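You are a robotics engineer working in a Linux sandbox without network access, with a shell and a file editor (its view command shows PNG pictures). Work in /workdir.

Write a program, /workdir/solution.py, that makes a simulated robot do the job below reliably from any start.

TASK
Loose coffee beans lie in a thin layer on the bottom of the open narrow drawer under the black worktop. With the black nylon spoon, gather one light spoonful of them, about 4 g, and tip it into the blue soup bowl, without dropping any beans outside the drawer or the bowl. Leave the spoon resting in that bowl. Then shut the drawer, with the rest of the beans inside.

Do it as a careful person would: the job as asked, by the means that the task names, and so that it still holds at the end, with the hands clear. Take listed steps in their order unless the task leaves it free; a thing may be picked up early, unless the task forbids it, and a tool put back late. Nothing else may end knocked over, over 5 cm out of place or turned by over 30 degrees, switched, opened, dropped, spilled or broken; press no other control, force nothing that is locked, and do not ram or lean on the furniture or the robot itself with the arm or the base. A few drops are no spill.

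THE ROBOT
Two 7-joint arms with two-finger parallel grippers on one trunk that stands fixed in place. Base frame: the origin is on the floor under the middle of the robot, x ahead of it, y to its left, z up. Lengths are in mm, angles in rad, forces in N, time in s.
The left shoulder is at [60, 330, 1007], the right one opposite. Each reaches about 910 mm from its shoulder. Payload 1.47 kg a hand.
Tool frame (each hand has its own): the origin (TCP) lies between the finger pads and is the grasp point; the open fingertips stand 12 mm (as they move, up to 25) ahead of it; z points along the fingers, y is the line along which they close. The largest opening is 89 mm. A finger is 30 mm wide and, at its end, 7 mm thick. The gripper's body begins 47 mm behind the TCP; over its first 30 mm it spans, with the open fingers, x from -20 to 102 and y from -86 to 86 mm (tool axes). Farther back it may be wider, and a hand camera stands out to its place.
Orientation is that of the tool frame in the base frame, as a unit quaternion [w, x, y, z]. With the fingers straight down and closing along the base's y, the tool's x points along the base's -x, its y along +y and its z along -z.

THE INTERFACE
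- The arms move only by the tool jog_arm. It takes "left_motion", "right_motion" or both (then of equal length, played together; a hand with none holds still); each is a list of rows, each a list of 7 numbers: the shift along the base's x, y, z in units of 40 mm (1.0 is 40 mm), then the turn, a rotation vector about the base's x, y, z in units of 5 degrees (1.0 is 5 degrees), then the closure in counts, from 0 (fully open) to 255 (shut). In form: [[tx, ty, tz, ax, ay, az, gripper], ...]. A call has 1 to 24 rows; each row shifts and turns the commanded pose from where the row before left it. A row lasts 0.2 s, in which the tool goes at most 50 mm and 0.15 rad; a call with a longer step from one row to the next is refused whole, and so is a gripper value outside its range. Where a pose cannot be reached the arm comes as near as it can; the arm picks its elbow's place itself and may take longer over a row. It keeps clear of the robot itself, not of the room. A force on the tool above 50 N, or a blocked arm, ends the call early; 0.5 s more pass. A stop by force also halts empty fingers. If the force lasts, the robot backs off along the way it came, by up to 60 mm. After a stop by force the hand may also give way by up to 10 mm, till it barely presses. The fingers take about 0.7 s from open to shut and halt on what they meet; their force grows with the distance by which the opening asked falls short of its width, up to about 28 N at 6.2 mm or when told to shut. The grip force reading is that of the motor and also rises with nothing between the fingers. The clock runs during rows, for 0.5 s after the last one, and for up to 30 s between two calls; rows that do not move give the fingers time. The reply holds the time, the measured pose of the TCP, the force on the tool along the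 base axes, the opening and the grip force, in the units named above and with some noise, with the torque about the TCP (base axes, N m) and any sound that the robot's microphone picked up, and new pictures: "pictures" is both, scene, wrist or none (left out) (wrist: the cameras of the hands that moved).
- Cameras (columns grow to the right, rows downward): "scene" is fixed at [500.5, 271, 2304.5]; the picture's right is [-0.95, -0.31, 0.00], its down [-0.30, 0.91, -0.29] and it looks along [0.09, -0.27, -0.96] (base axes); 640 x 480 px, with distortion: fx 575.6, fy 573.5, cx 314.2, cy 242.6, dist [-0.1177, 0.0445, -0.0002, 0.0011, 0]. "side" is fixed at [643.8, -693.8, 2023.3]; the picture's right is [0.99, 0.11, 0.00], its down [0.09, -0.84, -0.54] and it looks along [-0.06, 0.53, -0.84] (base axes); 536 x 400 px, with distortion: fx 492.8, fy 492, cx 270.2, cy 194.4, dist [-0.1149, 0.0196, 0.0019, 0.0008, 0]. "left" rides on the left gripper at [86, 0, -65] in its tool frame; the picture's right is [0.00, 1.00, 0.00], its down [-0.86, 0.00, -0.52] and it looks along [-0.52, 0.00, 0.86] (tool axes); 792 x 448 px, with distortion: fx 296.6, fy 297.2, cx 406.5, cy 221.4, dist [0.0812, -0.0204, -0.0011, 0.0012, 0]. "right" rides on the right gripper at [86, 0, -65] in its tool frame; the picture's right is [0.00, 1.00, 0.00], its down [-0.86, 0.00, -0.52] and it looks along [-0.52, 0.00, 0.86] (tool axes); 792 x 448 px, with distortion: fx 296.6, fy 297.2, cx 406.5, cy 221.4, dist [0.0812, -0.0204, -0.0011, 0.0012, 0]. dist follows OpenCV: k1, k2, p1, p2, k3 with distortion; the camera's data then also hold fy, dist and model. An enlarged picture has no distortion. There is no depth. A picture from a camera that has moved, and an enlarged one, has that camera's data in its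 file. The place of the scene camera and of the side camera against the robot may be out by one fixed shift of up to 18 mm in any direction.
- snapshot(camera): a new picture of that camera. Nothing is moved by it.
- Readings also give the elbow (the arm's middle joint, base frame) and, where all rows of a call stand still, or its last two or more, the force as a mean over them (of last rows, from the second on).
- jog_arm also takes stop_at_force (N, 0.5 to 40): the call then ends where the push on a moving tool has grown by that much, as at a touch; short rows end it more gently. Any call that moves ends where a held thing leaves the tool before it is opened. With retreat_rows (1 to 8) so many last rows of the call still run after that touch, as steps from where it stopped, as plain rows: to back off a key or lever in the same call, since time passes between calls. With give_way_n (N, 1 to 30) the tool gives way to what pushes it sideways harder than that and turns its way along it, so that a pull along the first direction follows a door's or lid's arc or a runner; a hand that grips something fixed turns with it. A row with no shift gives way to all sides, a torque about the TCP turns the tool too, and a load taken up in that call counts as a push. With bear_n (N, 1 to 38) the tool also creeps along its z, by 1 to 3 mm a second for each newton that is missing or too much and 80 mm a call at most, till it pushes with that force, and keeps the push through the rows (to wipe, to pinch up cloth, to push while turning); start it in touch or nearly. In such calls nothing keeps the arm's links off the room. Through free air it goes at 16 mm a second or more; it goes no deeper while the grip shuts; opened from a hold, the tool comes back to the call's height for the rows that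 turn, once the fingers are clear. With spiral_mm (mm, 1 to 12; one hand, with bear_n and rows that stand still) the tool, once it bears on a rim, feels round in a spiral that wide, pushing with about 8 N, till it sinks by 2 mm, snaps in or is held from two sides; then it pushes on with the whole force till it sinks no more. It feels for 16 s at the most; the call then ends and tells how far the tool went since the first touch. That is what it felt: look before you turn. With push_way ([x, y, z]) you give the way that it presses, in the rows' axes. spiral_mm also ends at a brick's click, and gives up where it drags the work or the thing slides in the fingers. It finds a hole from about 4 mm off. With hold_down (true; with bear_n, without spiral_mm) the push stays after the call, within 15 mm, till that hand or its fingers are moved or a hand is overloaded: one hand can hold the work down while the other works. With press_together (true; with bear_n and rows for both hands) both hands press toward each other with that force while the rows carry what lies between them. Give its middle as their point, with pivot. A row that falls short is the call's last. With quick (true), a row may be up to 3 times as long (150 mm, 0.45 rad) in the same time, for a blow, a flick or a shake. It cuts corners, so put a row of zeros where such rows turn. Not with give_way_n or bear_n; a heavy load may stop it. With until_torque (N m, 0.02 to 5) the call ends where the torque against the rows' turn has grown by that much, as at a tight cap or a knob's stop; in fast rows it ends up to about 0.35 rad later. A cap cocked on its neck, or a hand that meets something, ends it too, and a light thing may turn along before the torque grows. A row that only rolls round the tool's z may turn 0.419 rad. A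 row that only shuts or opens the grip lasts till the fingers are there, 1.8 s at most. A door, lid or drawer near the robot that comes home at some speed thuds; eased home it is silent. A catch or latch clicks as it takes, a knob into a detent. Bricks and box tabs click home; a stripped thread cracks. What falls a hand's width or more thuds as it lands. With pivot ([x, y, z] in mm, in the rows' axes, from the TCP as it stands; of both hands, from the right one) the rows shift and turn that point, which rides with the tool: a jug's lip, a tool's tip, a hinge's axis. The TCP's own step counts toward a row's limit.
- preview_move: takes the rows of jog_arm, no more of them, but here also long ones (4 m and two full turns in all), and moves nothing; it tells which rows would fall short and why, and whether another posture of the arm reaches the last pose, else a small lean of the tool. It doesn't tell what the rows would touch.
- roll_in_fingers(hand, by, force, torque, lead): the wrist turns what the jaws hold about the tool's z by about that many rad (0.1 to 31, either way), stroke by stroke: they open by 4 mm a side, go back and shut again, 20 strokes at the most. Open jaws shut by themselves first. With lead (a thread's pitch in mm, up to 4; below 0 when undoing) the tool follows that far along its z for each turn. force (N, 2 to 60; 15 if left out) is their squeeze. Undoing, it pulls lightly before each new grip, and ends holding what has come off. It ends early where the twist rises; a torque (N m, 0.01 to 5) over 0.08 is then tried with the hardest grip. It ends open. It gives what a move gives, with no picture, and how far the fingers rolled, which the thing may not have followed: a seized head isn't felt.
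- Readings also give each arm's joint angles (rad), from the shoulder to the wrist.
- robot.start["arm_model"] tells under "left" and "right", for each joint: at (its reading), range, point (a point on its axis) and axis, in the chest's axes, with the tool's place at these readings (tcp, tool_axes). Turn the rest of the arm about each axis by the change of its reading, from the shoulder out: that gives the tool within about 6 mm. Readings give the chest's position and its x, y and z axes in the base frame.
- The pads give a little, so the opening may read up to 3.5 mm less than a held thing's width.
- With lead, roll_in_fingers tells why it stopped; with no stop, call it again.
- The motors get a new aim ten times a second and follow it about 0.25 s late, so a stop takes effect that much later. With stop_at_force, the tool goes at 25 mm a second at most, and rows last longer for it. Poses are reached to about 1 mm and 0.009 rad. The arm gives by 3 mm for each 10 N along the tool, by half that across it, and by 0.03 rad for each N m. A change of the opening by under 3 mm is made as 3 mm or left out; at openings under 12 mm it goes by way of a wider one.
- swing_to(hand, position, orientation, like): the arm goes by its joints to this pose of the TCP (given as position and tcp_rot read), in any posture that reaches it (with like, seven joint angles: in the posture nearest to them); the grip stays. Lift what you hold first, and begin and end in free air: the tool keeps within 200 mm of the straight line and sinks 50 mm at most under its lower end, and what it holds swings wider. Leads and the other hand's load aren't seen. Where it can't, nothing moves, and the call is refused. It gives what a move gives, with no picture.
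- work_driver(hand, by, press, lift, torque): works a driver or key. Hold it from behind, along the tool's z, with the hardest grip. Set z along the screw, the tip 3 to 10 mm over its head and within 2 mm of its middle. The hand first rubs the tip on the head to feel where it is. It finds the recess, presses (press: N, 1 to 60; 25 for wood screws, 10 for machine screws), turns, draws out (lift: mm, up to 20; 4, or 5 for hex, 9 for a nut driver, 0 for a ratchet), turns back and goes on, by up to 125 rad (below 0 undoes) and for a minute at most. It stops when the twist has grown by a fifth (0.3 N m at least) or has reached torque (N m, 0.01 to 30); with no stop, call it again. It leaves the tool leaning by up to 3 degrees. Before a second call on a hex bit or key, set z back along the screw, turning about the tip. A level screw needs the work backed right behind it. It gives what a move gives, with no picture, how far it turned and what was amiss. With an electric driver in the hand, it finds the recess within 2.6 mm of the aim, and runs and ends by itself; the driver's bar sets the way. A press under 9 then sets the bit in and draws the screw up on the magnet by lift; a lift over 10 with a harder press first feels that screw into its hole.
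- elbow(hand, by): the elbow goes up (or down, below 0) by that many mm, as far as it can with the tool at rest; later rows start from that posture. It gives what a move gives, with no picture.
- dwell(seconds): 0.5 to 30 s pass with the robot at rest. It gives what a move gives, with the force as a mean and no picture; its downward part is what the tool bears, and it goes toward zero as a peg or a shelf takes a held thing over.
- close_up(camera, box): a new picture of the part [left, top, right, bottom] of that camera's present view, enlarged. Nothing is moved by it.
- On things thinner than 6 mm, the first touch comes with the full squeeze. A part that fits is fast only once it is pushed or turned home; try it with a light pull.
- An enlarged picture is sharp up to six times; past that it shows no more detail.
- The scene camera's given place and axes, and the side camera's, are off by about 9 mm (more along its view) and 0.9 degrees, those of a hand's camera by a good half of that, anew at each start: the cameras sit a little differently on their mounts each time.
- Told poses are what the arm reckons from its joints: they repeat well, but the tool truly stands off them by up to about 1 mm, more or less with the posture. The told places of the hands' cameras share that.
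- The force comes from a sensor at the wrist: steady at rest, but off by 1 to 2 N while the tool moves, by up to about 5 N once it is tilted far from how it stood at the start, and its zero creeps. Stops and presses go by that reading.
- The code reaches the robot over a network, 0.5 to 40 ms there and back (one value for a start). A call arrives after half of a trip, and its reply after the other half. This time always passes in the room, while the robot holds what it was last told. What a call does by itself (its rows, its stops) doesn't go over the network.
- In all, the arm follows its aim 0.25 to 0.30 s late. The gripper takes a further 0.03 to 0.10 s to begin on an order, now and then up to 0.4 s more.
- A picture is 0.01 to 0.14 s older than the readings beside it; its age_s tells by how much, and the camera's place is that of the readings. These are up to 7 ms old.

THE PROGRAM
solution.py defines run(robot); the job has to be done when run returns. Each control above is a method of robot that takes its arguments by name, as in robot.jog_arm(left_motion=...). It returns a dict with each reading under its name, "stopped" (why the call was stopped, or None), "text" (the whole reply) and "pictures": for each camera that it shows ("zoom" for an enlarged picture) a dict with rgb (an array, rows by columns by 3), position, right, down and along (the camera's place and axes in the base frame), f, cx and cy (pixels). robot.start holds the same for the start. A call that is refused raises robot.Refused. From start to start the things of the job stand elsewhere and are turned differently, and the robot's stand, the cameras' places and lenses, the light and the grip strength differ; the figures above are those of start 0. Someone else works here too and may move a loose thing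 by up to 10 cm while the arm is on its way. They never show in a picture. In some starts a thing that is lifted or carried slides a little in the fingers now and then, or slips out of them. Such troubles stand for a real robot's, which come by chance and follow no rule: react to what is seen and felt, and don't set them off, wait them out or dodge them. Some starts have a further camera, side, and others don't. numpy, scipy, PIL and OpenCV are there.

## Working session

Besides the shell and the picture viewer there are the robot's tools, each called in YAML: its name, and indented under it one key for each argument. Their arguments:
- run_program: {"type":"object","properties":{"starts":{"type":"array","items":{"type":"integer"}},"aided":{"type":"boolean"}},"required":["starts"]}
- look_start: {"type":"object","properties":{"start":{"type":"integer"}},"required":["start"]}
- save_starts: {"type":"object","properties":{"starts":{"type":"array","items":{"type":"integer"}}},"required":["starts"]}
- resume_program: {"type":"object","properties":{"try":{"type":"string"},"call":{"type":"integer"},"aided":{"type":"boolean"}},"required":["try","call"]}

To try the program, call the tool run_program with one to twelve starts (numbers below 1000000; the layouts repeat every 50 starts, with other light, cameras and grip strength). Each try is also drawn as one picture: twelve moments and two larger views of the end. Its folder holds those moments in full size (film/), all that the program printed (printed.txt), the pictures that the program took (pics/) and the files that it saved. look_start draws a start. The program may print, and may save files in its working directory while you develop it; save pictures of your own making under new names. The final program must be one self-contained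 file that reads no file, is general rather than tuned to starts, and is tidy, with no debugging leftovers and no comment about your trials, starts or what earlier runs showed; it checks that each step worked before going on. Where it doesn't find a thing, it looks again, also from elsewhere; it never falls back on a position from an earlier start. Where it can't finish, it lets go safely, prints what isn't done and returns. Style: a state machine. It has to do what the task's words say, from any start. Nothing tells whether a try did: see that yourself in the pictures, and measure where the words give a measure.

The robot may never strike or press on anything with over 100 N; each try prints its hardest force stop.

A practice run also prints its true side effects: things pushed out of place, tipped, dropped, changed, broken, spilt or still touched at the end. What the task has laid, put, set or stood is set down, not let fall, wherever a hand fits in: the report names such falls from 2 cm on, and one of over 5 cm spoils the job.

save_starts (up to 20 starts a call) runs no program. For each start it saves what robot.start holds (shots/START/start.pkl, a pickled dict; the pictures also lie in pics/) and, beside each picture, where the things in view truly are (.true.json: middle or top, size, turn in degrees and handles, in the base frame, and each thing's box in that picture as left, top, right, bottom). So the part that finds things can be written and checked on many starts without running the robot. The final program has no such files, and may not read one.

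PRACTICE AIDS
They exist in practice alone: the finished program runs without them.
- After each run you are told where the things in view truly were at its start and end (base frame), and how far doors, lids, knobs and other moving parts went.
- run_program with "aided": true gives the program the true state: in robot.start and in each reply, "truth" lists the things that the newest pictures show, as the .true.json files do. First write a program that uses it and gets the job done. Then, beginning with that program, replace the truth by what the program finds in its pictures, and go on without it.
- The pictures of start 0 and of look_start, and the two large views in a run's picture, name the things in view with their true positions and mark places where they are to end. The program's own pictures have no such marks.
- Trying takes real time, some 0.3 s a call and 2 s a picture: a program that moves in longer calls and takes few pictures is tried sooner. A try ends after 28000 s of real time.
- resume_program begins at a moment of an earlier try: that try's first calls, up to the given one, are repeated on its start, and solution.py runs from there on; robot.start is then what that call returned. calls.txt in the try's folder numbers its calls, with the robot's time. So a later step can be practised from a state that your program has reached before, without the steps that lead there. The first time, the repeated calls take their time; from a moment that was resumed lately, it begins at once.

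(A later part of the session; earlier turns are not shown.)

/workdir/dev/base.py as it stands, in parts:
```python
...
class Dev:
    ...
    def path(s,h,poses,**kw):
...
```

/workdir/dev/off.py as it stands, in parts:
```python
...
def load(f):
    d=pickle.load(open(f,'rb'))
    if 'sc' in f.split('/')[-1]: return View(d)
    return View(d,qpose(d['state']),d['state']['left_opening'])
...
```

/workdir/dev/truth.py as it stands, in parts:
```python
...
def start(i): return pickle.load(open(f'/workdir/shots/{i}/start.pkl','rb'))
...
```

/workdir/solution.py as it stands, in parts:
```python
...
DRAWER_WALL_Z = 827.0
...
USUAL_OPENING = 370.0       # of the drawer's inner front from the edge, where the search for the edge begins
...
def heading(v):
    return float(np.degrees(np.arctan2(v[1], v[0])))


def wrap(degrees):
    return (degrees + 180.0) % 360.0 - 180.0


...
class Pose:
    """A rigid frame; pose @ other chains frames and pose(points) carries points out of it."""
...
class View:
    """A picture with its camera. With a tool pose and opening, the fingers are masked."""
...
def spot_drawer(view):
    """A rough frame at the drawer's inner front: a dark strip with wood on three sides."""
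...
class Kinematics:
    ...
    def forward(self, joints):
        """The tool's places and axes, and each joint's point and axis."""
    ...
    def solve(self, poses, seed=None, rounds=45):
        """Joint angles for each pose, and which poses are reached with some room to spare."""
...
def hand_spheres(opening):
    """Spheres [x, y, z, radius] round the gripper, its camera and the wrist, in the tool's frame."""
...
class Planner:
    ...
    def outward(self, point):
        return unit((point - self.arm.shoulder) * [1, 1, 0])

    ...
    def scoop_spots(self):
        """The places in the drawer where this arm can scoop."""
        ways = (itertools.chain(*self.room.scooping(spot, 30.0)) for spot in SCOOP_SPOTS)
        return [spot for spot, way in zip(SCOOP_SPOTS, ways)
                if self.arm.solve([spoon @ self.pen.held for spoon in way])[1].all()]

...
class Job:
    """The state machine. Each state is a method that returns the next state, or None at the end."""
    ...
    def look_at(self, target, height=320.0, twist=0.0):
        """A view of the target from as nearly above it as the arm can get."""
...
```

run_program:
  starts: [36,37,38,39,40,41,42,43,44,45]
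  aided: false

```text
start 36: the program ran to its end; ended at 207 s after 107 calls; force stops 0; side effects: none; picture: runs/042_start36/film.png
truly, at the start (base frame, mm): nylon spoon middle [715.0, -5.0, 919.0], turned 5.0 degrees; narrow cabinet drawer middle [415.0, -199.0, 767.0], slid to 420.0 (shut 0.0, open 430.0); soup bowl middle [811.0, -249.0, 943.0], turned 21.0 degrees
truly, at the end (base frame, mm): nylon spoon middle [770.0, -218.0, 965.0], turned -123.0 degrees; narrow cabinet drawer middle [835.0, -193.0, 767.0], slid to -0.0 (shut 0.0, open 430.0); soup bowl middle [811.0, -249.0, 943.0], turned 21.0 degrees; dishwasher start button middle [587.0, 14.0, 805.0], slid to -0.0 (shut 0.0, open 2.0); dishwasher dry button middle [586.0, 48.0, 805.0], slid to -0.0 (shut 0.0, open 2.0); dishwasher cycle button middle [586.0, 78.0, 812.0], slid to -0.0 (shut 0.0, open 2.0); front left burner knob middle [576.0, -536.0, 842.0], turned to 0.0 degrees (shut 0.0, open 200.0); sign slider middle [577.0, 217.0, 599.0], slid to -0.0 (shut 0.0, open 88.0)
truly, parts that move: narrow cabinet drawer slides from 0 (shut) to 430 (open) mm: 420 at the start, -0 to 420 on the way, -0 at the end; dishwasher cycle button slides from 0 (shut) to 2 (open) mm: -0 at the start, -0 to -0 on the way, -0 at the end; dishwasher dry button slides from 0 (shut) to 2 (open) mm: -0 at the start, -0 to -0 on the way, -0 at the end; dishwasher start button slides from 0 (shut) to 2 (open) mm: -0 at the start, -0 to -0 on the way, -0 at the end; front left burner knob turns from 0 (shut) to 200 (open) degrees: 0 at the start, 0 to 0 on the way, 0 at the end; foil box lid turns from 0 (shut) to 130 (open) degrees: 58 at the start, 58 to 58 on the way, 58 at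 the end; sign slider slides from 0 (shut) to 88 (open) mm: -0 at the start, -0 to -0 on the way, -0 at the end; back left burner knob turns from 0 (shut) to 200 (open) degrees: 0 at the start, 0 to 0 on the way, 0 at the end

start 37: the program ran to its end; ended at 184 s after 93 calls; force stops 0; side effects: none; picture: runs/042_start37/film.png
truly, at the start (base frame, mm): nylon spoon middle [666.0, 81.0, 919.0], turned 110.0 degrees; narrow cabinet drawer middle [391.0, -98.0, 767.0], slid to 420.0 (shut 0.0, open 430.0); soup bowl middle [795.0, -80.0, 943.0], turned -154.0 degrees
truly, at the end (base frame, mm): nylon spoon middle [753.0, -56.0, 964.0], turned -121.0 degrees; narrow cabinet drawer middle [809.0, -61.0, 767.0], slid to -0.0 (shut 0.0, open 430.0); soup bowl middle [795.0, -80.0, 943.0], turned -154.0 degrees; dishwasher start button middle [546.0, 127.0, 805.0], slid to -0.0 (shut 0.0, open 2.0); dishwasher dry button middle [543.0, 161.0, 805.0], slid to -0.0 (shut 0.0, open 2.0); dishwasher cycle button middle [541.0, 191.0, 812.0], slid to -0.0 (shut 0.0, open 2.0); front left burner knob middle [576.0, -422.0, 842.0], turned to 0.0 degrees (shut 0.0, open 200.0); sign slider middle [522.0, 330.0, 599.0], slid to -0.0 (shut 0.0, open 88.0)
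truly, parts that move: narrow cabinet drawer slides from 0 (shut) to 430 (open) mm: 420 at the start, -0 to 420 on the way, -0 at the end; dishwasher cycle button slides from 0 (shut) to 2 (open) mm: -0 at the start, -0 to -0 on the way, -0 at the end; dishwasher dry button slides from 0 (shut) to 2 (open) mm: -0 at the start, -0 to -0 on the way, -0 at the end; dishwasher start button slides from 0 (shut) to 2 (open) mm: -0 at the start, -0 to -0 on the way, -0 at the end; front left burner knob turns from 0 (shut) to 200 (open) degrees: 0 at the start, 0 to 0 on the way, 0 at the end; foil box lid turns from 0 (shut) to 130 (open) degrees: 58 at the start, 58 to 58 on the way, 58 at the end; sign slider slides from 0 (shut) to 88 (open) mm: -0 at the start, -0 to -0 on the way, -0 at the end; narrow cabinet door turns from 0 (shut) to 100 (open) degrees: 0 at the start, 0 to 0 on the way, 0 at the end

start 38: the program ran to its end; ended at 9 s after 12 calls; force stops 0; side effects: none; picture: runs/042_start38/film.png
truly, at the start (base frame, mm): nylon spoon middle [691.0, -54.0, 919.0], turned -11.0 degrees; narrow cabinet drawer middle [393.0, -237.0, 767.0], slid to 420.0 (shut 0.0, open 430.0); soup bowl middle [749.0, -353.0, 943.0], turned -19.0 degrees; front left burner knob middle [510.0, -591.0, 842.0], turned to 0.0 degrees (shut 0.0, open 200.0)
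truly, at the end (base frame, mm): nylon spoon middle [691.0, -54.0, 919.0], turned -11.0 degrees; narrow cabinet drawer middle [393.0, -237.0, 767.0], slid to 420.0 (shut 0.0, open 430.0); soup bowl middle [749.0, -353.0, 943.0], turned -19.0 degrees
truly, parts that move: narrow cabinet drawer slides from 0 (shut) to 430 (open) mm: 420 at the start, 420 to 420 on the way, 420 at the end; front left burner knob turns from 0 (shut) to 200 (open) degrees: 0 at the start, 0 to 0 on the way, 0 at the end
Trouble in find_drawer: it found no way there; nothing moved
Trouble in find_drawer: it found no way there; nothing moved
Trouble in find_drawer: it found no way there; nothing moved
Not done: tip the beans into the bowl, leave the spoon in the bowl, shut the drawer.

start 39: the program ran to its end; ended at 242 s after 122 calls; force stops 0; side effects: none; picture: runs/042_start39/film.png
truly, at the start (base frame, mm): nylon spoon middle [673.0, 266.0, 919.0], turned 28.0 degrees; narrow cabinet drawer middle [382.0, -214.0, 767.0], slid to 420.0 (shut 0.0, open 430.0); soup bowl middle [694.0, -71.0, 943.0], turned -99.0 degrees; dishwasher cycle button middle [570.0, 51.0, 812.0], slid to -0.0 (shut 0.0, open 2.0)
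truly, at the end (base frame, mm): nylon spoon middle [657.0, -44.0, 962.0], turned -118.0 degrees; narrow cabinet drawer middle [801.0, -236.0, 767.0], slid to -0.0 (shut 0.0, open 430.0); soup bowl middle [694.0, -71.0, 943.0], turned -99.0 degrees; front left burner knob middle [519.0, -561.0, 842.0], turned to 0.0 degrees (shut 0.0, open 200.0); sign slider middle [572.0, 191.0, 599.0], slid to -0.0 (shut 0.0, open 88.0)
truly, parts that move: narrow cabinet drawer slides from 0 (shut) to 430 (open) mm: 420 at the start, -0 to 420 on the way, -0 at the end; dishwasher cycle button slides from 0 (shut) to 2 (open) mm: -0 at the start, -0 to -0 on the way, -0 at the end; dishwasher start button slides from 0 (shut) to 2 (open) mm: -0 at the start, -0 to -0 on the way, -0 at the end; dishwasher dry button slides from 0 (shut) to 2 (open) mm: -0 at the start, -0 to -0 on the way, -0 at the end; front left burner knob turns from 0 (shut) to 200 (open) degrees: 0 at the start, 0 to 0 on the way, 0 at the end; foil box lid turns from 0 (shut) to 130 (open) degrees: 58 at the start, 58 to 58 on the way, 58 at the end; sign slider slides from 0 (shut) to 88 (open) mm: -0 at the start, -0 to -0 on the way, -0 at the end; back left burner knob turns from 0 (shut) to 200 (open) degrees: 0 at the start, 0 to 0 on the way, 0 at the end

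start 40: the program ran to its end; ended at 230 s after 107 calls; force stops 0; side effects: none; picture: runs/042_start40/film.png
truly, at the start (base frame, mm): nylon spoon middle [342.0, 747.0, 919.0], turned 147.0 degrees; narrow cabinet drawer middle [424.0, 113.0, 767.0], slid to 420.0 (shut 0.0, open 430.0); soup bowl middle [568.0, 429.0, 943.0], turned -7.0 degrees
truly, at the end (base frame, mm): nylon spoon middle [520.0, 419.0, 964.0], turned -82.0 degrees; narrow cabinet drawer middle [755.0, 372.0, 767.0], slid to -0.0 (shut 0.0, open 430.0); soup bowl middle [568.0, 429.0, 943.0], turned -7.0 degrees; front left burner knob middle [755.0, -58.0, 842.0], turned to 0.0 degrees (shut 0.0, open 200.0); sign slider middle [301.0, 544.0, 599.0], slid to -0.0 (shut 0.0, open 88.0)
truly, parts that move: narrow cabinet drawer slides from 0 (shut) to 430 (open) mm: 420 at the start, -0 to 420 on the way, -0 at the end; dishwasher start button slides from 0 (shut) to 2 (open) mm: -0 at the start, -0 to -0 on the way, -0 at the end; dishwasher dry button slides from 0 (shut) to 2 (open) mm: -0 at the start, -0 to -0 on the way, -0 at the end; dishwasher cycle button slides from 0 (shut) to 2 (open) mm: -0 at the start, -0 to -0 on the way, -0 at the end; front left burner knob turns from 0 (shut) to 200 (open) degrees: 0 at the start, 0 to 0 on the way, 0 at the end; foil box lid turns from 0 (shut) to 130 (open) degrees: 58 at the start, 58 to 58 on the way, 58 at the end; sign slider slides from 0 (shut) to 88 (open) mm: -0 at the start, -0 to -0 on the way, -0 at the end; back left burner knob turns from 0 (shut) to 200 (open) degrees: 0 at the start, 0 to 0 on the way, 0 at the end

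start 41: the program ran to its end; ended at 164 s after 78 calls; force stops 0; side effects: none; picture: runs/042_start41/film.png
truly, at the start (base frame, mm): nylon spoon middle [379.0, 643.0, 919.0], turned -75.0 degrees; narrow cabinet drawer middle [432.0, 94.0, 767.0], slid to 420.0 (shut 0.0, open 430.0); soup bowl middle [682.0, 367.0, 943.0], turned -8.0 degrees; dishwasher cycle button middle [394.0, 417.0, 812.0], slid to -0.0 (shut 0.0, open 2.0); dishwasher dry button middle [413.0, 394.0, 805.0], slid to -0.0 (shut 0.0, open 2.0); dishwasher start button middle [434.0, 367.0, 805.0], slid to -0.0 (shut 0.0, open 2.0)
truly, at the end (base frame, mm): nylon spoon middle [634.0, 366.0, 964.0], turned -87.0 degrees; narrow cabinet drawer middle [758.0, 360.0, 767.0], slid to -0.0 (shut 0.0, open 430.0); soup bowl middle [682.0, 367.0, 943.0], turned -8.0 degrees; front left burner knob middle [768.0, -71.0, 842.0], turned to 0.0 degrees (shut 0.0, open 200.0); sign slider middle [301.0, 521.0, 599.0], slid to -0.0 (shut 0.0, open 88.0)
truly, parts that move: narrow cabinet drawer slides from 0 (shut) to 430 (open) mm: 420 at the start, -0 to 420 on the way, -0 at the end; dishwasher cycle button slides from 0 (shut) to 2 (open) mm: -0 at the start, -0 to -0 on the way, -0 at the end; dishwasher dry button slides from 0 (shut) to 2 (open) mm: -0 at the start, -0 to -0 on the way, -0 at the end; dishwasher start button slides from 0 (shut) to 2 (open) mm: -0 at the start, -0 to -0 on the way, -0 at the end; front left burner knob turns from 0 (shut) to 200 (open) degrees: 0 at the start, 0 to 0 on the way, 0 at the end; foil box lid turns from 0 (shut) to 130 (open) degrees: 58 at the start, 58 to 58 on the way, 58 at the end; sign slider slides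 from 0 (shut) to 88 (open) mm: -0 at the start, -0 to -0 on the way, -0 at the end; back left burner knob turns from 0 (shut) to 200 (open) degrees: 0 at the start, 0 to 0 on the way, 0 at the end

start 42: the program ran to its end; ended at 201 s after 98 calls; force stops 0; side effects: none; picture: runs/042_start42/film.png
truly, at the start (base frame, mm): nylon spoon middle [808.0, -95.0, 919.0], turned -53.0 degrees; narrow cabinet drawer middle [401.0, -151.0, 767.0], slid to 420.0 (shut 0.0, open 430.0); soup bowl middle [663.0, -251.0, 943.0], turned -178.0 degrees
truly, at the end (base frame, mm): nylon spoon middle [630.0, -216.0, 963.0], turned -131.0 degrees; narrow cabinet drawer middle [820.0, -185.0, 767.0], slid to -0.0 (shut 0.0, open 430.0); soup bowl middle [663.0, -251.0, 943.0], turned -178.0 degrees; dishwasher start button middle [593.0, 45.0, 805.0], slid to -0.0 (shut 0.0, open 2.0); dishwasher dry button middle [595.0, 79.0, 805.0], slid to -0.0 (shut 0.0, open 2.0); dishwasher cycle button middle [598.0, 109.0, 812.0], slid to -0.0 (shut 0.0, open 2.0); front left burner knob middle [528.0, -502.0, 842.0], turned to 0.0 degrees (shut 0.0, open 200.0); sign slider middle [604.0, 248.0, 599.0], slid to -0.0 (shut 0.0, open 88.0)
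truly, parts that move: narrow cabinet drawer slides from 0 (shut) to 430 (open) mm: 420 at the start, -0 to 420 on the way, -0 at the end; dishwasher cycle button slides from 0 (shut) to 2 (open) mm: -0 at the start, -0 to -0 on the way, -0 at the end; dishwasher dry button slides from 0 (shut) to 2 (open) mm: -0 at the start, -0 to -0 on the way, -0 at the end; dishwasher start button slides from 0 (shut) to 2 (open) mm: -0 at the start, -0 to -0 on the way, -0 at the end; front left burner knob turns from 0 (shut) to 200 (open) degrees: 0 at the start, 0 to 0 on the way, 0 at the end; foil box lid turns from 0 (shut) to 130 (open) degrees: 58 at the start, 58 to 58 on the way, 58 at the end; sign slider slides from 0 (shut) to 88 (open) mm: -0 at the start, -0 to -0 on the way, -0 at the end; back left burner knob turns from 0 (shut) to 200 (open) degrees: 0 at the start, 0 to 0 on the way, 0 at the end

start 43: the program ran to its end; ended at 217 s after 109 calls; force stops 0; side effects: none; picture: runs/042_start43/film.png
truly, at the start (base frame, mm): nylon spoon middle [617.0, 352.0, 919.0], turned 160.0 degrees; narrow cabinet drawer middle [587.0, -98.0, 767.0], slid to 420.0 (shut 0.0, open 430.0); soup bowl middle [739.0, 239.0, 943.0], turned 132.0 degrees
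truly, at the end (base frame, mm): nylon spoon middle [691.0, 243.0, 964.0], turned -99.0 degrees; narrow cabinet drawer middle [913.0, 167.0, 767.0], slid to -0.0 (shut 0.0, open 430.0); soup bowl middle [739.0, 239.0, 943.0], turned 132.0 degrees; dishwasher start button middle [590.0, 175.0, 805.0], slid to -0.0 (shut 0.0, open 2.0); dishwasher cycle button middle [549.0, 225.0, 812.0], slid to -0.0 (shut 0.0, open 2.0); front left burner knob middle [922.0, -263.0, 842.0], turned to 0.0 degrees (shut 0.0, open 200.0); sign slider middle [456.0, 330.0, 599.0], slid to -0.0 (shut 0.0, open 88.0)
truly, parts that move: narrow cabinet drawer slides from 0 (shut) to 430 (open) mm: 420 at the start, -0 to 420 on the way, -0 at the end; dishwasher cycle button slides from 0 (shut) to 2 (open) mm: -0 at the start, -0 to -0 on the way, -0 at the end; dishwasher start button slides from 0 (shut) to 2 (open) mm: -0 at the start, -0 to -0 on the way, -0 at the end; dishwasher dry button slides from 0 (shut) to 2 (open) mm: -0 at the start, -0 to -0 on the way, -0 at the end; front left burner knob turns from 0 (shut) to 200 (open) degrees: 0 at the start, 0 to 0 on the way, 0 at the end; foil box lid turns from 0 (shut) to 130 (open) degrees: 58 at the start, 58 to 58 on the way, 58 at the end; sign slider slides from 0 (shut) to 88 (open) mm: -0 at the start, -0 to -0 on the way, -0 at the end; narrow cabinet door turns from 0 (shut) to 100 (open) degrees: 0 at the start, 0 to 0 on the way, 0 at the end

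start 44: the program ran to its end; ended at 180 s after 86 calls; force stops 0; side effects: none; picture: runs/042_start44/film.png
truly, at the start (base frame, mm): nylon spoon middle [840.0, 158.0, 919.0], turned -15.0 degrees; narrow cabinet drawer middle [425.0, -59.0, 767.0], slid to 420.0 (shut 0.0, open 430.0); soup bowl middle [803.0, -140.0, 943.0], turned -156.0 degrees
truly, at the end (base frame, mm): nylon spoon middle [763.0, -115.0, 963.0], turned -124.0 degrees; narrow cabinet drawer middle [843.0, -102.0, 767.0], slid to -0.0 (shut 0.0, open 430.0); soup bowl middle [803.0, -140.0, 943.0], turned -156.0 degrees; dishwasher start button middle [621.0, 133.0, 805.0], slid to -0.0 (shut 0.0, open 2.0); dishwasher dry button middle [624.0, 166.0, 805.0], slid to -0.0 (shut 0.0, open 2.0); dishwasher cycle button middle [627.0, 196.0, 812.0], slid to -0.0 (shut 0.0, open 2.0); front left burner knob middle [545.0, -412.0, 842.0], turned to 0.0 degrees (shut 0.0, open 200.0); sign slider middle [636.0, 336.0, 599.0], slid to -0.0 (shut 0.0, open 88.0)
truly, parts that move: narrow cabinet drawer slides from 0 (shut) to 430 (open) mm: 420 at the start, -0 to 420 on the way, -0 at the end; dishwasher cycle button slides from 0 (shut) to 2 (open) mm: -0 at the start, -0 to -0 on the way, -0 at the end; dishwasher dry button slides from 0 (shut) to 2 (open) mm: -0 at the start, -0 to -0 on the way, -0 at the end; dishwasher start button slides from 0 (shut) to 2 (open) mm: -0 at the start, -0 to -0 on the way, -0 at the end; front left burner knob turns from 0 (shut) to 200 (open) degrees: 0 at the start, 0 to 0 on the way, 0 at the end; foil box lid turns from 0 (shut) to 130 (open) degrees: 58 at the start, 58 to 58 on the way, 58 at the end; sign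 slider slides from 0 (shut) to 88 (open) mm: -0 at the start, -0 to -0 on the way, -0 at the end; narrow cabinet door turns from 0 (shut) to 100 (open) degrees: 0 at the start, 0 to 0 on the way, 0 at the end

start 45: the program ran to its end; ended at 229 s after 110 calls; force stops 0; side effects: none; picture: runs/042_start45/film.png
truly, at the start (base frame, mm): nylon spoon middle [399.0, 680.0, 919.0], turned 34.0 degrees; narrow cabinet drawer middle [420.0, 154.0, 767.0], slid to 420.0 (shut 0.0, open 430.0); soup bowl middle [559.0, 508.0, 943.0], turned 23.0 degrees
truly, at the end (base frame, mm): nylon spoon middle [513.0, 492.0, 964.0], turned -71.0 degrees; narrow cabinet drawer middle [722.0, 446.0, 767.0], slid to -0.0 (shut 0.0, open 430.0); soup bowl middle [559.0, 508.0, 943.0], turned 23.0 degrees; dishwasher start button middle [399.0, 427.0, 805.0], slid to -0.0 (shut 0.0, open 2.0); dishwasher dry button middle [375.0, 451.0, 805.0], slid to -0.0 (shut 0.0, open 2.0); dishwasher cycle button middle [354.0, 473.0, 812.0], slid to -0.0 (shut 0.0, open 2.0); front left burner knob middle [768.0, 18.0, 842.0], turned to 0.0 degrees (shut 0.0, open 200.0); sign slider middle [253.0, 569.0, 599.0], slid to -0.0 (shut 0.0, open 88.0)
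truly, parts that move: narrow cabinet drawer slides from 0 (shut) to 430 (open) mm: 420 at the start, -0 to 420 on the way, -0 at the end; dishwasher cycle button slides from 0 (shut) to 2 (open) mm: -0 at the start, -0 to -0 on the way, -0 at the end; dishwasher start button slides from 0 (shut) to 2 (open) mm: -0 at the start, -0 to -0 on the way, -0 at the end; dishwasher dry button slides from 0 (shut) to 2 (open) mm: -0 at the start, -0 to -0 on the way, -0 at the end; front left burner knob turns from 0 (shut) to 200 (open) degrees: 0 at the start, 0 to 0 on the way, 0 at the end; foil box lid turns from 0 (shut) to 130 (open) degrees: 58 at the start, 58 to 58 on the way, 58 at the end; sign slider slides from 0 (shut) to 88 (open) mm: -0 at the start, -0 to -0 on the way, -0 at the end; back left burner knob turns from 0 (shut) to 200 (open) degrees: 0 at the start, 0 to 0 on the way, 0 at the end
```

```bash
cd /workdir && cat runs/042_start38/calls.txt | cut -c1-400; ls runs/042_start38 runs/042_start38/pics; for d in runs/042_start*; do echo $d: $(cat $d/printed.txt | head -5); done
```

```text
1 2.1 s swing_to
2 2.1 s snapshot
3 2.1 s snapshot
4 4.9 s swing_to
5 7.2 s swing_to
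6 7.2 s snapshot
7 7.3 s snapshot
8 7.9 s snapshot
9 8.0 s snapshot
runs/042_start38:
calls.txt
film
film.png
pics
printed.txt
solution.py

runs/042_start38/pics:
000_left.json
000_left.png
000_right.json
000_right.png
000_scene.json
000_scene.png
000_side.json
000_side.png
002_scene.json
002_scene.png
003_side.json
003_side.png
008_scene.json
008_scene.png
009_side.json
009_side.png
011_scene.json
011_scene.png
012_side.json
012_side.png
runs/042_start36:
runs/042_start37:
runs/042_start38: Trouble in find_drawer: it found no way there; nothing moved Trouble in find_drawer: it found no way there; nothing moved Trouble in find_drawer: it found no way there; nothing moved Not done: tip the beans into the bowl, leave the spoon in the bowl, shut the drawer.
runs/042_start39:
runs/042_start40:
runs/042_start41:
runs/042_start42:
runs/042_start43:
runs/042_start44:
runs/042_start45:
```

View /workdir/runs/042_start38/film.png

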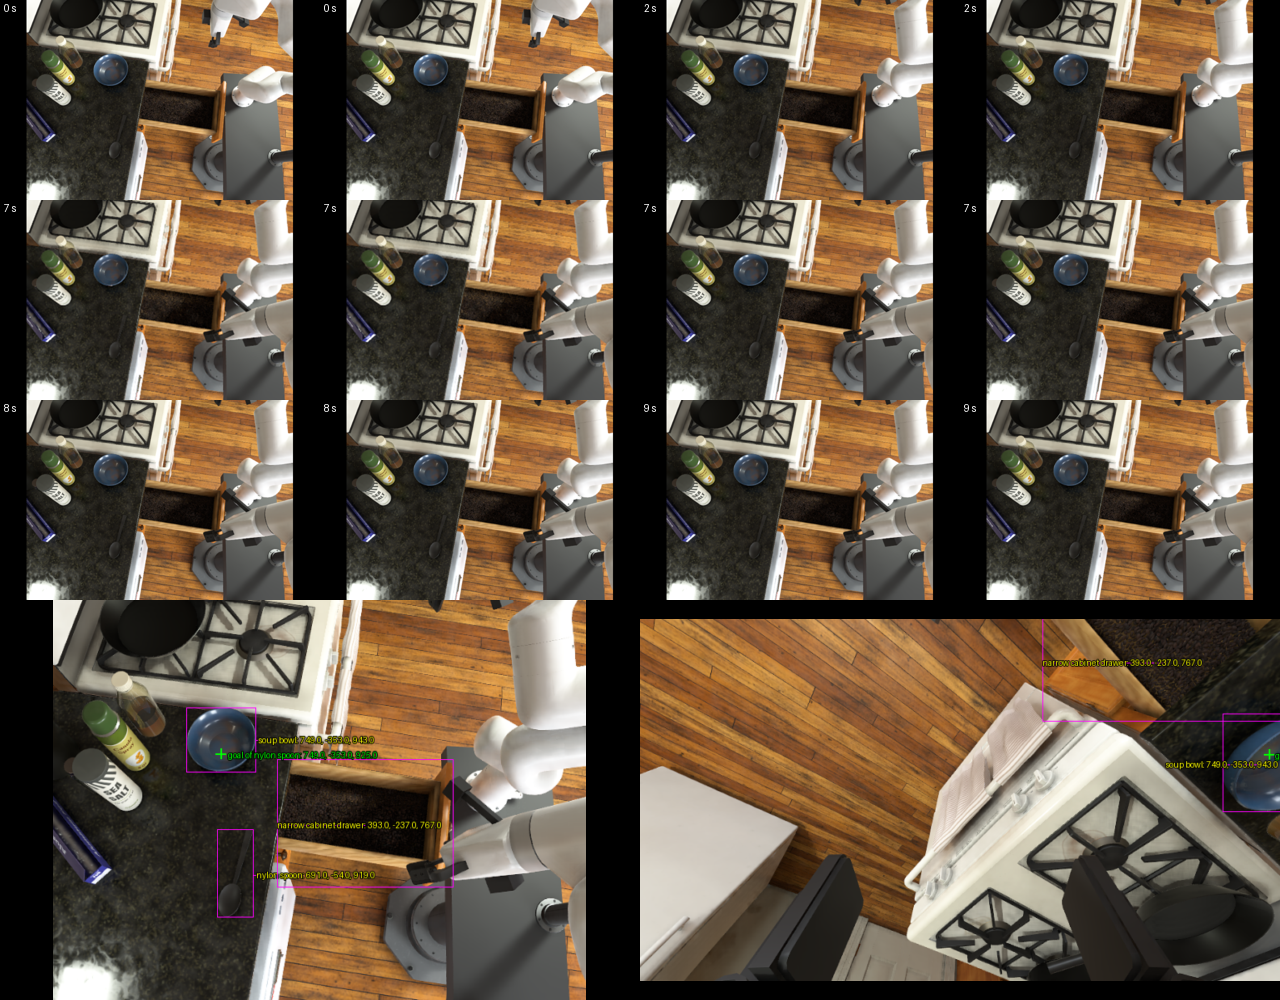

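```bash
cd /workdir && ls dev shots | head -120; cat dev/build.py; cat dev/ed.py; cat dev/x1.py
```

```text
dev:
base.py
bowls.py
build.py
count.py
crop.py
e1.py
e10.py
e2.py
e3.py
e4.py
e5.py
e6.py
e7.py
e8.py
e9.py
ed.py
g_room_with_rake.py
heapdata.py
heaps.py
hv.py
kin.py
lg.sh
loads.py
m1.py
m2.py
m3.py
m4.py
mont.py
off.py
patch.py
rect.py
s6.py
seq.py
src_v1
src_v2
src_v3
src_v4
st.py
t1.py
t2.py
t3.py
t4.py
t5.py
t6.py
t7.py
t8.py
t9.py
tail.py
truth.py
x1.py
x2.py
x3.py
x4.py
x5.py
x6.py
x7.py

shots:
0
1
10
1009
106
11
12
13
14
15
16
17
18
19
2
20
21
22
23
24
25
250011
26
27
28
29
3
30
31
32
33
34
35
4
5
53
6
7
8
9
"""build.py                      final
   build.py exp.py|-             dev
   build.py exp.py|- RUN PIC STATE   dev, resuming just before picture PIC of RUN in that state"""
import sys,glob,pickle,re,base64,os
src=''.join(open(f).read() for f in sorted(glob.glob('/workdir/src/[a-z]_*.py')))
if len(sys.argv)>1:
    keys=[pickle.load(open(f'/workdir/shots/{i}/start.pkl','rb'))['left_position'] for i in range(30)]
    tail=open('/workdir/dev/tail.py').read()
    exp=open(sys.argv[1]).read() if sys.argv[1]!='-' else ''
    resume=None
    if len(sys.argv)>2:
        R,n=sys.argv[2],int(sys.argv[3])
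        d=pickle.load(open(glob.glob(f'{R}/{n:02d}_*.pkl')[0],'rb')); d.pop('truth')
        st=pickle.load(open(f'/workdir/shots/{int(R.split("start")[-1])%50}/start.pkl','rb'))
        for p in st['pictures'].values(): p.pop('rgb')
        st.pop('truth',None)
        if 'call' not in d:
            pics=[int(l.split()[0]) for l in open(R+'/calls.txt') if 'snapshot' in l or 'close_up' in l]
            d['call']=pics[n-1+len(pics)-len(glob.glob(R+'/[0-9]*.pkl'))]-1
            m=[float(x) for x in re.findall(r'-?\d+\.\d*',[l for l in open(R+'/log.txt') if 'mount' in l][0])]
            from scipy.spatial.transform import Rotation
            d['mount']=(m[:3],Rotation.from_rotvec(m[3:],degrees=True).as_matrix()); d['drawer_x']=-370.
        d['start']=st; d['state']=sys.argv[4]; resume=base64.b64encode(pickle.dumps(d)); print('resume at call',d['call'])
    src+=f'\nRESUME={resume}\nLAYOUT_KEYS={keys}\n'+tail.replace('#EXPERIMENT',exp)
    names=sorted(set(re.findall(r'(?:return|else|state =|visits =) self\.(\w+)\b(?![(.])',src))&set(re.findall(r'def (\w+)\(self',src))-{'carried'})
    src=src.replace('in STATES:',f'in {names}:')
open('/workdir/solution.py','w').write(src); compile(src,'s','exec'); print(len(src.splitlines()),'lines')
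exec(src,{})
import re
def sub(f,a,b,n=1):
    s=open(f).read(); assert a in s,(f,a); open(f,'w').write(s.replace(a,b) if n==0 else s.replace(a,b,n))

def cut(f,a,b,new):
    s=open(f).read(); i=s.index(a); j=s.index(b,i) if b else len(s); open(f,'w').write(s[:i]+new+s[j:])
J='src/j_job.py'; G='src/g_room.py'; F='src/f_arm.py'; A='src/a_geometry.py'; TH='src/e_things.py'
_lay=Job.lay_spoon
def lay_spoon(self):
    back=self.carried
    self.carry(self.at_bowl(0,1010)); self.carry(self.at_bowl(0,1060,6)@Pose(85*Y))
    v=self.hand.look(); c=v.pixels(self.room.bowl+grid([-1,1],[-1,1],[-.7]).reshape(-1,3)*52)
    self.hand.look([*np.clip(c.min(0),0,[792,448]),*np.clip(c.max(0),0,[792,448])])
    for name in ('scene',):
        if name in self.robot.start['pictures']:
            c=View(self.robot.start['pictures'][name]).pixels(self.room.bowl-35*Z)
            try: cv2.imwrite('bowl_%s.png'%name,np.array(self.robot.close_up(camera=name,box=[int(x) for x in (c[0]-48,c[1]-36,c[0]+48,c[1]+36)])['pictures']['zoom']['rgb'],np.uint8)[...,::-1])
            except Exception as e: log(e)
    self.carry(self.at_bowl(0,1010)); self.carry(back)
    return _lay(self)
Job.lay_spoon=lay_spoon
```

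save_starts:
  starts: [36,37,38,39,40,41,42,43,44,45,88,138]

```text
shots/36: start.pkl, pics/000_scene.true.json, pics/000_right.true.json, pics/000_left.true.json, pics/000_side.true.json
shots/37: start.pkl, pics/000_scene.true.json, pics/000_right.true.json, pics/000_left.true.json, pics/000_side.true.json
shots/38: start.pkl, pics/000_scene.true.json, pics/000_right.true.json, pics/000_left.true.json, pics/000_side.true.json
shots/39: start.pkl, pics/000_scene.true.json, pics/000_right.true.json, pics/000_left.true.json, pics/000_side.true.json
shots/40: start.pkl, pics/000_scene.true.json, pics/000_right.true.json, pics/000_left.true.json, pics/000_side.true.json
shots/41: start.pkl, pics/000_scene.true.json, pics/000_right.true.json, pics/000_left.true.json, pics/000_side.true.json
shots/42: start.pkl, pics/000_scene.true.json, pics/000_right.true.json, pics/000_left.true.json, pics/000_side.true.json
shots/43: start.pkl, pics/000_scene.true.json, pics/000_right.true.json, pics/000_left.true.json, pics/000_side.true.json
shots/44: start.pkl, pics/000_scene.true.json, pics/000_right.true.json, pics/000_left.true.json, pics/000_side.true.json
shots/45: start.pkl, pics/000_scene.true.json, pics/000_right.true.json, pics/000_left.true.json, pics/000_side.true.json
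shots/88: start.pkl, pics/000_scene.true.json, pics/000_right.true.json, pics/000_left.true.json, pics/000_side.true.json
shots/138: start.pkl, pics/000_scene.true.json, pics/000_right.true.json, pics/000_left.true.json, pics/000_side.true.json
```

```bash
cd /workdir && cat dev/tail.py; cat > /tmp/a.py <<'E'
import pickle,sys,numpy as np
sys.path.insert(0,'/workdir')
from solution import *
np.set_printoptions(precision=2,suppress=True,linewidth=150)
class R:
    class Refused(Exception): pass
for s in [38,88,138,39,36,42]+list(range(0,36)):
    r=R(); r.start=pickle.load(open(f'shots/{s}/start.pkl','rb'))
    j=Job(r)
    j.hand,j.other_hand=j.other_hand,j.hand; j.planner,j.other_planner=j.other_planner,j.planner
    g=sorted((spot_drawer(View(r.start['pictures'][n])) for n in ('scene','side') if n in r.start['pictures']),key=lambda g:-g[1])
    rough=g[0][0]; j.room.kitchen=rough@Pose(USUAL_OPENING*X)
    nl,nr=len(j.planner.scoop_spots()),len(j.other_planner.scoop_spots())
    if nl<min(nr,2):
        j.hand,j.other_hand=j.other_hand,j.hand; j.planner,j.other_planner=j.other_planner,j.planner
    target=rough([150,0,DRAWER_WALL_Z])
    class Done(Exception): pass
    def travel(goal):
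        q=j.hand.arm.solve([goal])[0]; pts=j.hand.arm.forward(q)[2][0]
        print(s,j.hand.side,nl,nr,'tool',goal.p.round(),'z',goal.r[:,2],'wrist',pts[5].round(),'elbow',pts[3].round(), 'd to other shoulder', np.linalg.norm((goal(hand_spheres(89)[:,:3])-j.other_hand.arm.shoulder)[:,:2],axis=1).min().round(), q[0] if s in(38,39) else ''); raise Done
    j.travel=travel
    try: j.look_at(target,350.,wrap(rough.yaw-heading(j.planner.outward(target))))
    except Done: pass
E
python3 /tmp/a.py
```

```text
# ================= development only =================
import pickle, time, traceback
np.set_printoptions(precision=1, suppress=True, linewidth=170)
LOG = []
DEV = dict(n=0, job=None, tag='')
def log(*a):
    LOG.append(' '.join(str(x) for x in a)); open('log.txt', 'a').write(LOG[-1] + '\n')
def _layout(start):
    key = np.array(start['left_position'])
    return int(np.argmin([np.linalg.norm(key - k) for k in LAYOUT_KEYS]))
def _wrap(cls, name, after):
    f = getattr(cls, name) if cls else globals()[name]
    def g(*a, **k):
        r = f(*a, **k); after(r, *a, **k); return r
    g.__name__ = name
    if cls: setattr(cls, name, g)
    else: globals()[name] = g
def _save(view, hand, box=None):
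    DEV['n'] += 1; j = DEV['job']; name = '%02d_%s' % (DEV['n'], DEV['tag'])
    pp = lambda p: None if p is None else (p.p, p.r)
    cv2.imwrite(name + '.png', view.rgb[..., ::-1].astype(np.uint8))
    pickle.dump(dict(camera=pp(view.camera), focal=view.focal, middle=view.middle, dist=view.dist, tool=pp(view.tool), opening=hand.opening,
                     call=DEV['moved'], mount=pp(hand.mount), side=hand.side, drawer_x=j.room.drawer_x, note=DEV.get('note'), held=pp(j.held), spoon=pp(j.spoon), kitchen=pp(j.room and j.room.kitchen), bowl=j.room and j.room.bowl, truth=DEV.get('truth')), open(name + '.pkl', 'wb'))
    sp = [t for t in DEV.get('truth') or [] if 'spoon' in t['name']]
    log('  pic', name, *[(t['centre'], t['yaw'] + 90, t['tilt'], t['foot_top_z']) for t in sp])
def _state(name):
    f = getattr(Job, name)
    def g(self, *a):
        DEV['tag'] = name; log('STATE', name, 't=%.0f' % self.hand.reading['t'], 'wall=%.0f' % (time.time() - DEV['t0'])); return f(self, *a)
    g.__name__ = name; setattr(Job, name, g)
def _followed(r, hand, poses, **k):
    t = hand.reading.get('text', '')
    extra = [l for l in t.split('\n') if 'sound' in l or 'heard' in l or r == 'the arm fell short' and not l.startswith(('left_', 'right_', 'chest', 't:'))] + [hand.read('joint angles')] * (r == 'the arm fell short')
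    if r or extra: log('  follow:', r, extra, 'err', hand.pose.p - poses[-1].p, 'F', hand.read('contact_force'), 'open', hand.opening)
def _dish(r, job, *a, **k):
    e = job.planner.pen.held @ job.held.inverse()
    log('  in hand: slide %.1f tip z %.1f y %.1f' % (e.p[0], e.p[2], e.p[1]), 'open', job.hand.opening, 'area %d %d' % r, 'g %.1f' % heap_grams(r[0]), 'stroke %.0f' % job.stroke, 'pen', job.planner.pen.from_tip)
_wrap(Hand, 'look', _save)
_wrap(Hand, 'follow', _followed)
_wrap(Hand, 'can_follow', lambda r, *a: r or log('  preview short'))
_wrap(Hand, 'shut_gently', lambda r, h: log('  shut', h.opening, h.read('contact_force'), 'corner z %.1f' % h.pose(FINGER_CORNER)[2]))
_wrap(Job, 'look_at_dish', _dish)
_wrap(Planner, 'best_shift', lambda r, pl, *a: (g := r[0], 0)[1] or log('  shift', 'LR'[int(pl.arm.shoulder[1] < 0)], g and ((g.from_tip, g.lean, g.reverse, g.skew) if isinstance(g, Grip) else ('rake', round(g.angle), int(g.pivot[0])))))
_wrap(None, 'fit_spoon', lambda r, v, rough, moves, *a, **k: log('  fit %.2f %.2f' % tuple(r[1:]), r[0].p, '%.1f' % r[0].yaw) if r[1] > 0.45 and moves is LYING_MOVES or moves is LYING_MOVES and DEV['tag'] != 'find_spoon' else moves is LYING_MOVES or log('  %.2f' % r[2]))
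_wrap(None, 'find_bowl', lambda r, *a: log('  bowl', r))
_wrap(None, 'calibrate', lambda r, *a: log('  mount', r.p, np.degrees(Rotation.from_matrix(r.r).as_rotvec()).round(2).tolist()))
#EXPERIMENT
for _n in STATES:
    if hasattr(Job, _n): _state(_n)
class Spy:
    def __init__(s, r): s.r = r
    def __getattr__(s, n):
        f = getattr(s.r, n)
        if n in ('start', 'Refused'): return f
        def g(**k):
            DEV['calls'] += 1; rep = f(**k)
            if n in ('snapshot', 'close_up'): DEV['truth'] = rep.get('truth')
            elif n != 'preview_move': DEV['moved'] = DEV['calls']
            return rep
        return g
def run(robot):
    robot = Spy(robot); DEV.update(calls=0, moved=0, t0=time.time())
    if RESUME:
        import base64
        d = pickle.loads(base64.b64decode(RESUME)); DEV['layout'] = _layout(d['start'])
        robot.start = {**d['start'], **robot.start, 'pictures': d['start']['pictures']}
        DEV['job'] = job = Job(robot); P = lambda x: x and Pose(*x)
        job.room.kitchen, job.room.drawer_x, job.room.bowl = P(d['kitchen']), d['drawer_x'], d['bowl']
        if d.get('side', 'left') == 'left': job.hand, job.other_hand, job.planner, job.other_planner = job.other_hand, job.hand, job.other_planner, job.planner
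        job.scooper = job.planner
        job.held, job.spoon, job.hand.mount = P(d['held']), P(d['spoon']), P(d['mount'])
        job.hand.order_opening(0 if job.held else d['opening']); job.begin = getattr(job, d['state']); DEV['calls'] = DEV['moved'] = d['call']
    else:
        DEV['job'] = job = Job(robot); DEV['layout'] = _layout(robot.start)
    try: job.run()
    except Exception: print(traceback.format_exc()[-400:])
    print(' '.join(l.split()[1] for l in LOG if l.startswith('STATE'))[0 if RESUME else 45:].replace('_spoon', '').replace('look_again find', 'L').replace('go_to_', '').replace(' judge_heap', '').replace('bowl tip lay check front push_drawer ease_home', 'END')[:200], 't=%.0f wall=%.0f' % (job.hand.reading['t'], time.time() - DEV['t0']))
38 left 4 0 tool [ 327. -240. 1077.] z [ 0.51 -0.05 -0.86] wrist [ 193. -151. 1279.] elbow [  98.  187. 1265.] d to other shoulder 159.0 [ 1.32  0.34 -0.03  1.41 -0.53  1.22  1.34]
88 left 4 0 tool [ 344. -212. 1077.] z [ 0.52 -0.   -0.86] wrist [ 206. -137. 1282.] elbow [ 100.  198. 1271.] d to other shoulder 179.0 
138 left 4 0 tool [ 327. -224. 1077.] z [ 0.51 -0.05 -0.86] wrist [ 194. -135. 1279.] elbow [  96.  202. 1273.] d to other shoulder 170.0 
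39 left 4 0 tool [ 312. -220. 1077.] z [ 0.52  0.   -0.86] wrist [ 177. -145. 1284.] elbow [  92.  196. 1271.] d to other shoulder 150.0 [ 1.34  0.3  -0.01  1.45 -0.55  1.29  1.46]
36 left 4 1 tool [ 352. -172. 1077.] z [ 0.52 -0.   -0.86] wrist [ 213.  -97. 1282.] elbow [  96.  234. 1286.] d to other shoulder 212.0 
42 left 4 2 tool [ 328. -154. 1077.] z [ 0.52 -0.03 -0.86] wrist [ 193.  -72. 1281.] elbow [  84.  262. 1296.] d to other shoulder 219.0 
0 left 4 2 tool [ 384. -182. 1077.] z [ 0.52  0.03 -0.86] wrist [ 241. -115. 1281.] elbow [ 108.  210. 1275.] d to other shoulder 223.0 
1 left 4 3 tool [ 359. -147. 1077.] z [ 0.51  0.08 -0.86] wrist [ 218.  -92. 1286.] elbow [  96.  237. 1288.] d to other shoulder 220.0 
2 left 4 3 tool [ 391. -163. 1077.] z [ 0.51  0.08 -0.86] wrist [ 246. -109. 1284.] elbow [ 109.  214. 1277.] d to other shoulder 232.0 
3 left 4 3 tool [ 368. -118. 1077.] z [ 0.52  0.03 -0.86] wrist [ 226.  -51. 1282.] elbow [  87.  271. 1298.] d to other shoulder 258.0 
4 left 4 4 tool [ 471. -200. 1077.] z [ 0.51 -0.05 -0.86] wrist [ 321. -116. 1270.] elbow [ 141.  185. 1254.] d to other shoulder 300.0 
5 left 4 4 tool [ 416.   74. 1077.] z [ 0.37  0.37 -0.86] wrist [ 283.   46. 1296.] elbow [  62.  319. 1304.] d to other shoulder 388.0 
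6 left 4 4 tool [ 368. -116. 1077.] z [ 0.52  0.   -0.86] wrist [ 226.  -42. 1280.] elbow [  83.  278. 1299.] d to other shoulder 266.0 
7 left 4 1 tool [ 336. -172. 1077.] z [ 0.52  0.   -0.86] wrist [ 199.  -97. 1282.] elbow [  92.  237. 1288.] d to other shoulder 202.0 
8 left 4 4 tool [ 360.  -44. 1077.] z [ 0.52  0.   -0.86] wrist [ 214.   29. 1277.] elbow [  44.  335. 1304.] d to other shoulder 323.0 
9 left 4 1 tool [ 368. -202. 1077.] z [ 0.52 -0.03 -0.86] wrist [ 228. -121. 1279.] elbow [ 105.  208. 1275.] d to other shoulder 209.0 
10 left 4 0 tool [ 312. -220. 1077.] z [ 0.52 -0.   -0.86] wrist [ 177. -144. 1284.] elbow [  92.  196. 1271.] d to other shoulder 150.0 
11 left 4 3 tool [ 360. -148. 1077.] z [ 0.52 -0.   -0.86] wrist [ 220.  -73. 1281.] elbow [  92.  253. 1293.] d to other shoulder 236.0 
12 left 4 1 tool [ 304. -172. 1077.] z [ 0.52 -0.   -0.86] wrist [ 171.  -96. 1285.] elbow [  84.  244. 1291.] d to other shoulder 184.0 
13 left 4 4 tool [ 420.   62. 1077.] z [ 0.38  0.35 -0.86] wrist [ 284.   40. 1295.] elbow [  66.  315. 1304.] d to other shoulder 383.0 
14 left 4 1 tool [ 312. -148. 1077.] z [ 0.52  0.   -0.86] wrist [ 178.  -72. 1284.] elbow [  80.  265. 1297.] d to other shoulder 209.0 
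15 left 4 0 tool [ 352. -228. 1077.] z [ 0.52 -0.   -0.86] wrist [ 212. -153. 1281.] elbow [ 105.  180. 1261.] d to other shoulder 175.0 
16 left 4 2 tool [ 359. -155. 1077.] z [ 0.51  0.08 -0.86] wrist [ 218. -100. 1286.] elbow [  98.  230. 1285.] d to other shoulder 214.0 
17 left 4 1 tool [ 328. -156. 1077.] z [ 0.52  0.   -0.86] wrist [ 192.  -81. 1283.] elbow [  86.  254. 1294.] d to other shoulder 210.0 
18 left 4 4 tool [ 408.   73. 1077.] z [ 0.4   0.33 -0.86] wrist [ 267.   57. 1293.] elbow [  48.  330. 1304.] d to other shoulder 386.0 
19 left 4 1 tool [ 336. -196. 1077.] z [ 0.52  0.   -0.86] wrist [ 199. -121. 1282.] elbow [  96.  215. 1279.] d to other shoulder 184.0 
20 right 0 4 tool [ 636. -234. 1077.] z [ 0.35  0.38 -0.86] wrist [ 479. -311. 1267.] elbow [ 130. -327. 1297.] d to other shoulder 743.0 
21 left 4 1 tool [ 375. -232. 1077.] z [ 0.51  0.05 -0.86] wrist [ 231. -172. 1282.] elbow [ 114.  157. 1243.] d to other shoulder 185.0 
22 left 4 4 tool [ 375.  -96. 1077.] z [ 0.51  0.05 -0.86] wrist [ 231.  -36. 1283.] elbow [  83.  282. 1300.] d to other shoulder 274.0 
23 left 4 3 tool [ 391. -176. 1077.] z [ 0.51  0.05 -0.86] wrist [ 247. -116. 1282.] elbow [ 110.  207. 1273.] d to other shoulder 228.0 
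24 left 4 4 tool [ 352.  -44. 1077.] z [ 0.52 -0.   -0.86] wrist [ 206.   29. 1277.] elbow [  42.  338. 1304.] d to other shoulder 319.0 
25 left 4 0 tool [ 359. -240. 1077.] z [ 0.51 -0.05 -0.86] wrist [ 221. -152. 1277.] elbow [ 108.  180. 1260.] d to other shoulder 184.0 
26 left 4 0 tool [ 343. -200. 1077.] z [ 0.51  0.05 -0.86] wrist [ 204. -139. 1285.] elbow [ 100.  196. 1270.] d to other shoulder 176.0 
27 left 4 1 tool [ 344. -170. 1077.] z [ 0.52 -0.03 -0.86] wrist [ 207.  -88. 1280.] elbow [  92.  244. 1290.] d to other shoulder 215.0 
28 left 4 1 tool [ 360. -218. 1077.] z [ 0.52 -0.03 -0.86] wrist [ 221. -137. 1279.] elbow [ 105.  195. 1268.] d to other shoulder 192.0 
29 left 4 4 tool [ 376.   73. 1077.] z [ 0.4   0.33 -0.86] wrist [ 238.   58. 1295.] elbow [  33.  343. 1303.] d to other shoulder 368.0 
30 left 4 4 tool [ 415.  -80. 1077.] z [ 0.51  0.05 -0.86] wrist [ 266.  -22. 1279.] elbow [  89.  281. 1299.] d to other shoulder 312.0 
31 left 4 4 tool [ 536.  -87. 1077.] z [ 0.4   0.33 -0.86] wrist [ 389. -107. 1289.] elbow [ 176.  164. 1225.] d to other shoulder 389.0 
32 left 4 0 tool [ 336. -260. 1077.] z [ 0.52 -0.   -0.86] wrist [ 196. -185. 1281.] elbow [ 102.  151. 1241.] d to other shoulder 144.0 
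33 left 4 3 tool [ 368. -156. 1077.] z [ 0.52  0.   -0.86] wrist [ 227.  -81. 1280.] elbow [  96.  244. 1290.] d to other shoulder 235.0 
34 left 4 2 tool [ 352. -170. 1077.] z [ 0.52 -0.03 -0.86] wrist [ 214.  -88. 1280.] elbow [  94.  242. 1289.] d to other shoulder 220.0 
35 left 4 3 tool [ 360. -148. 1077.] z [ 0.52 -0.   -0.86] wrist [ 220.  -73. 1281.] elbow [  92.  253. 1293.] d to other shoulder 236.0 
```

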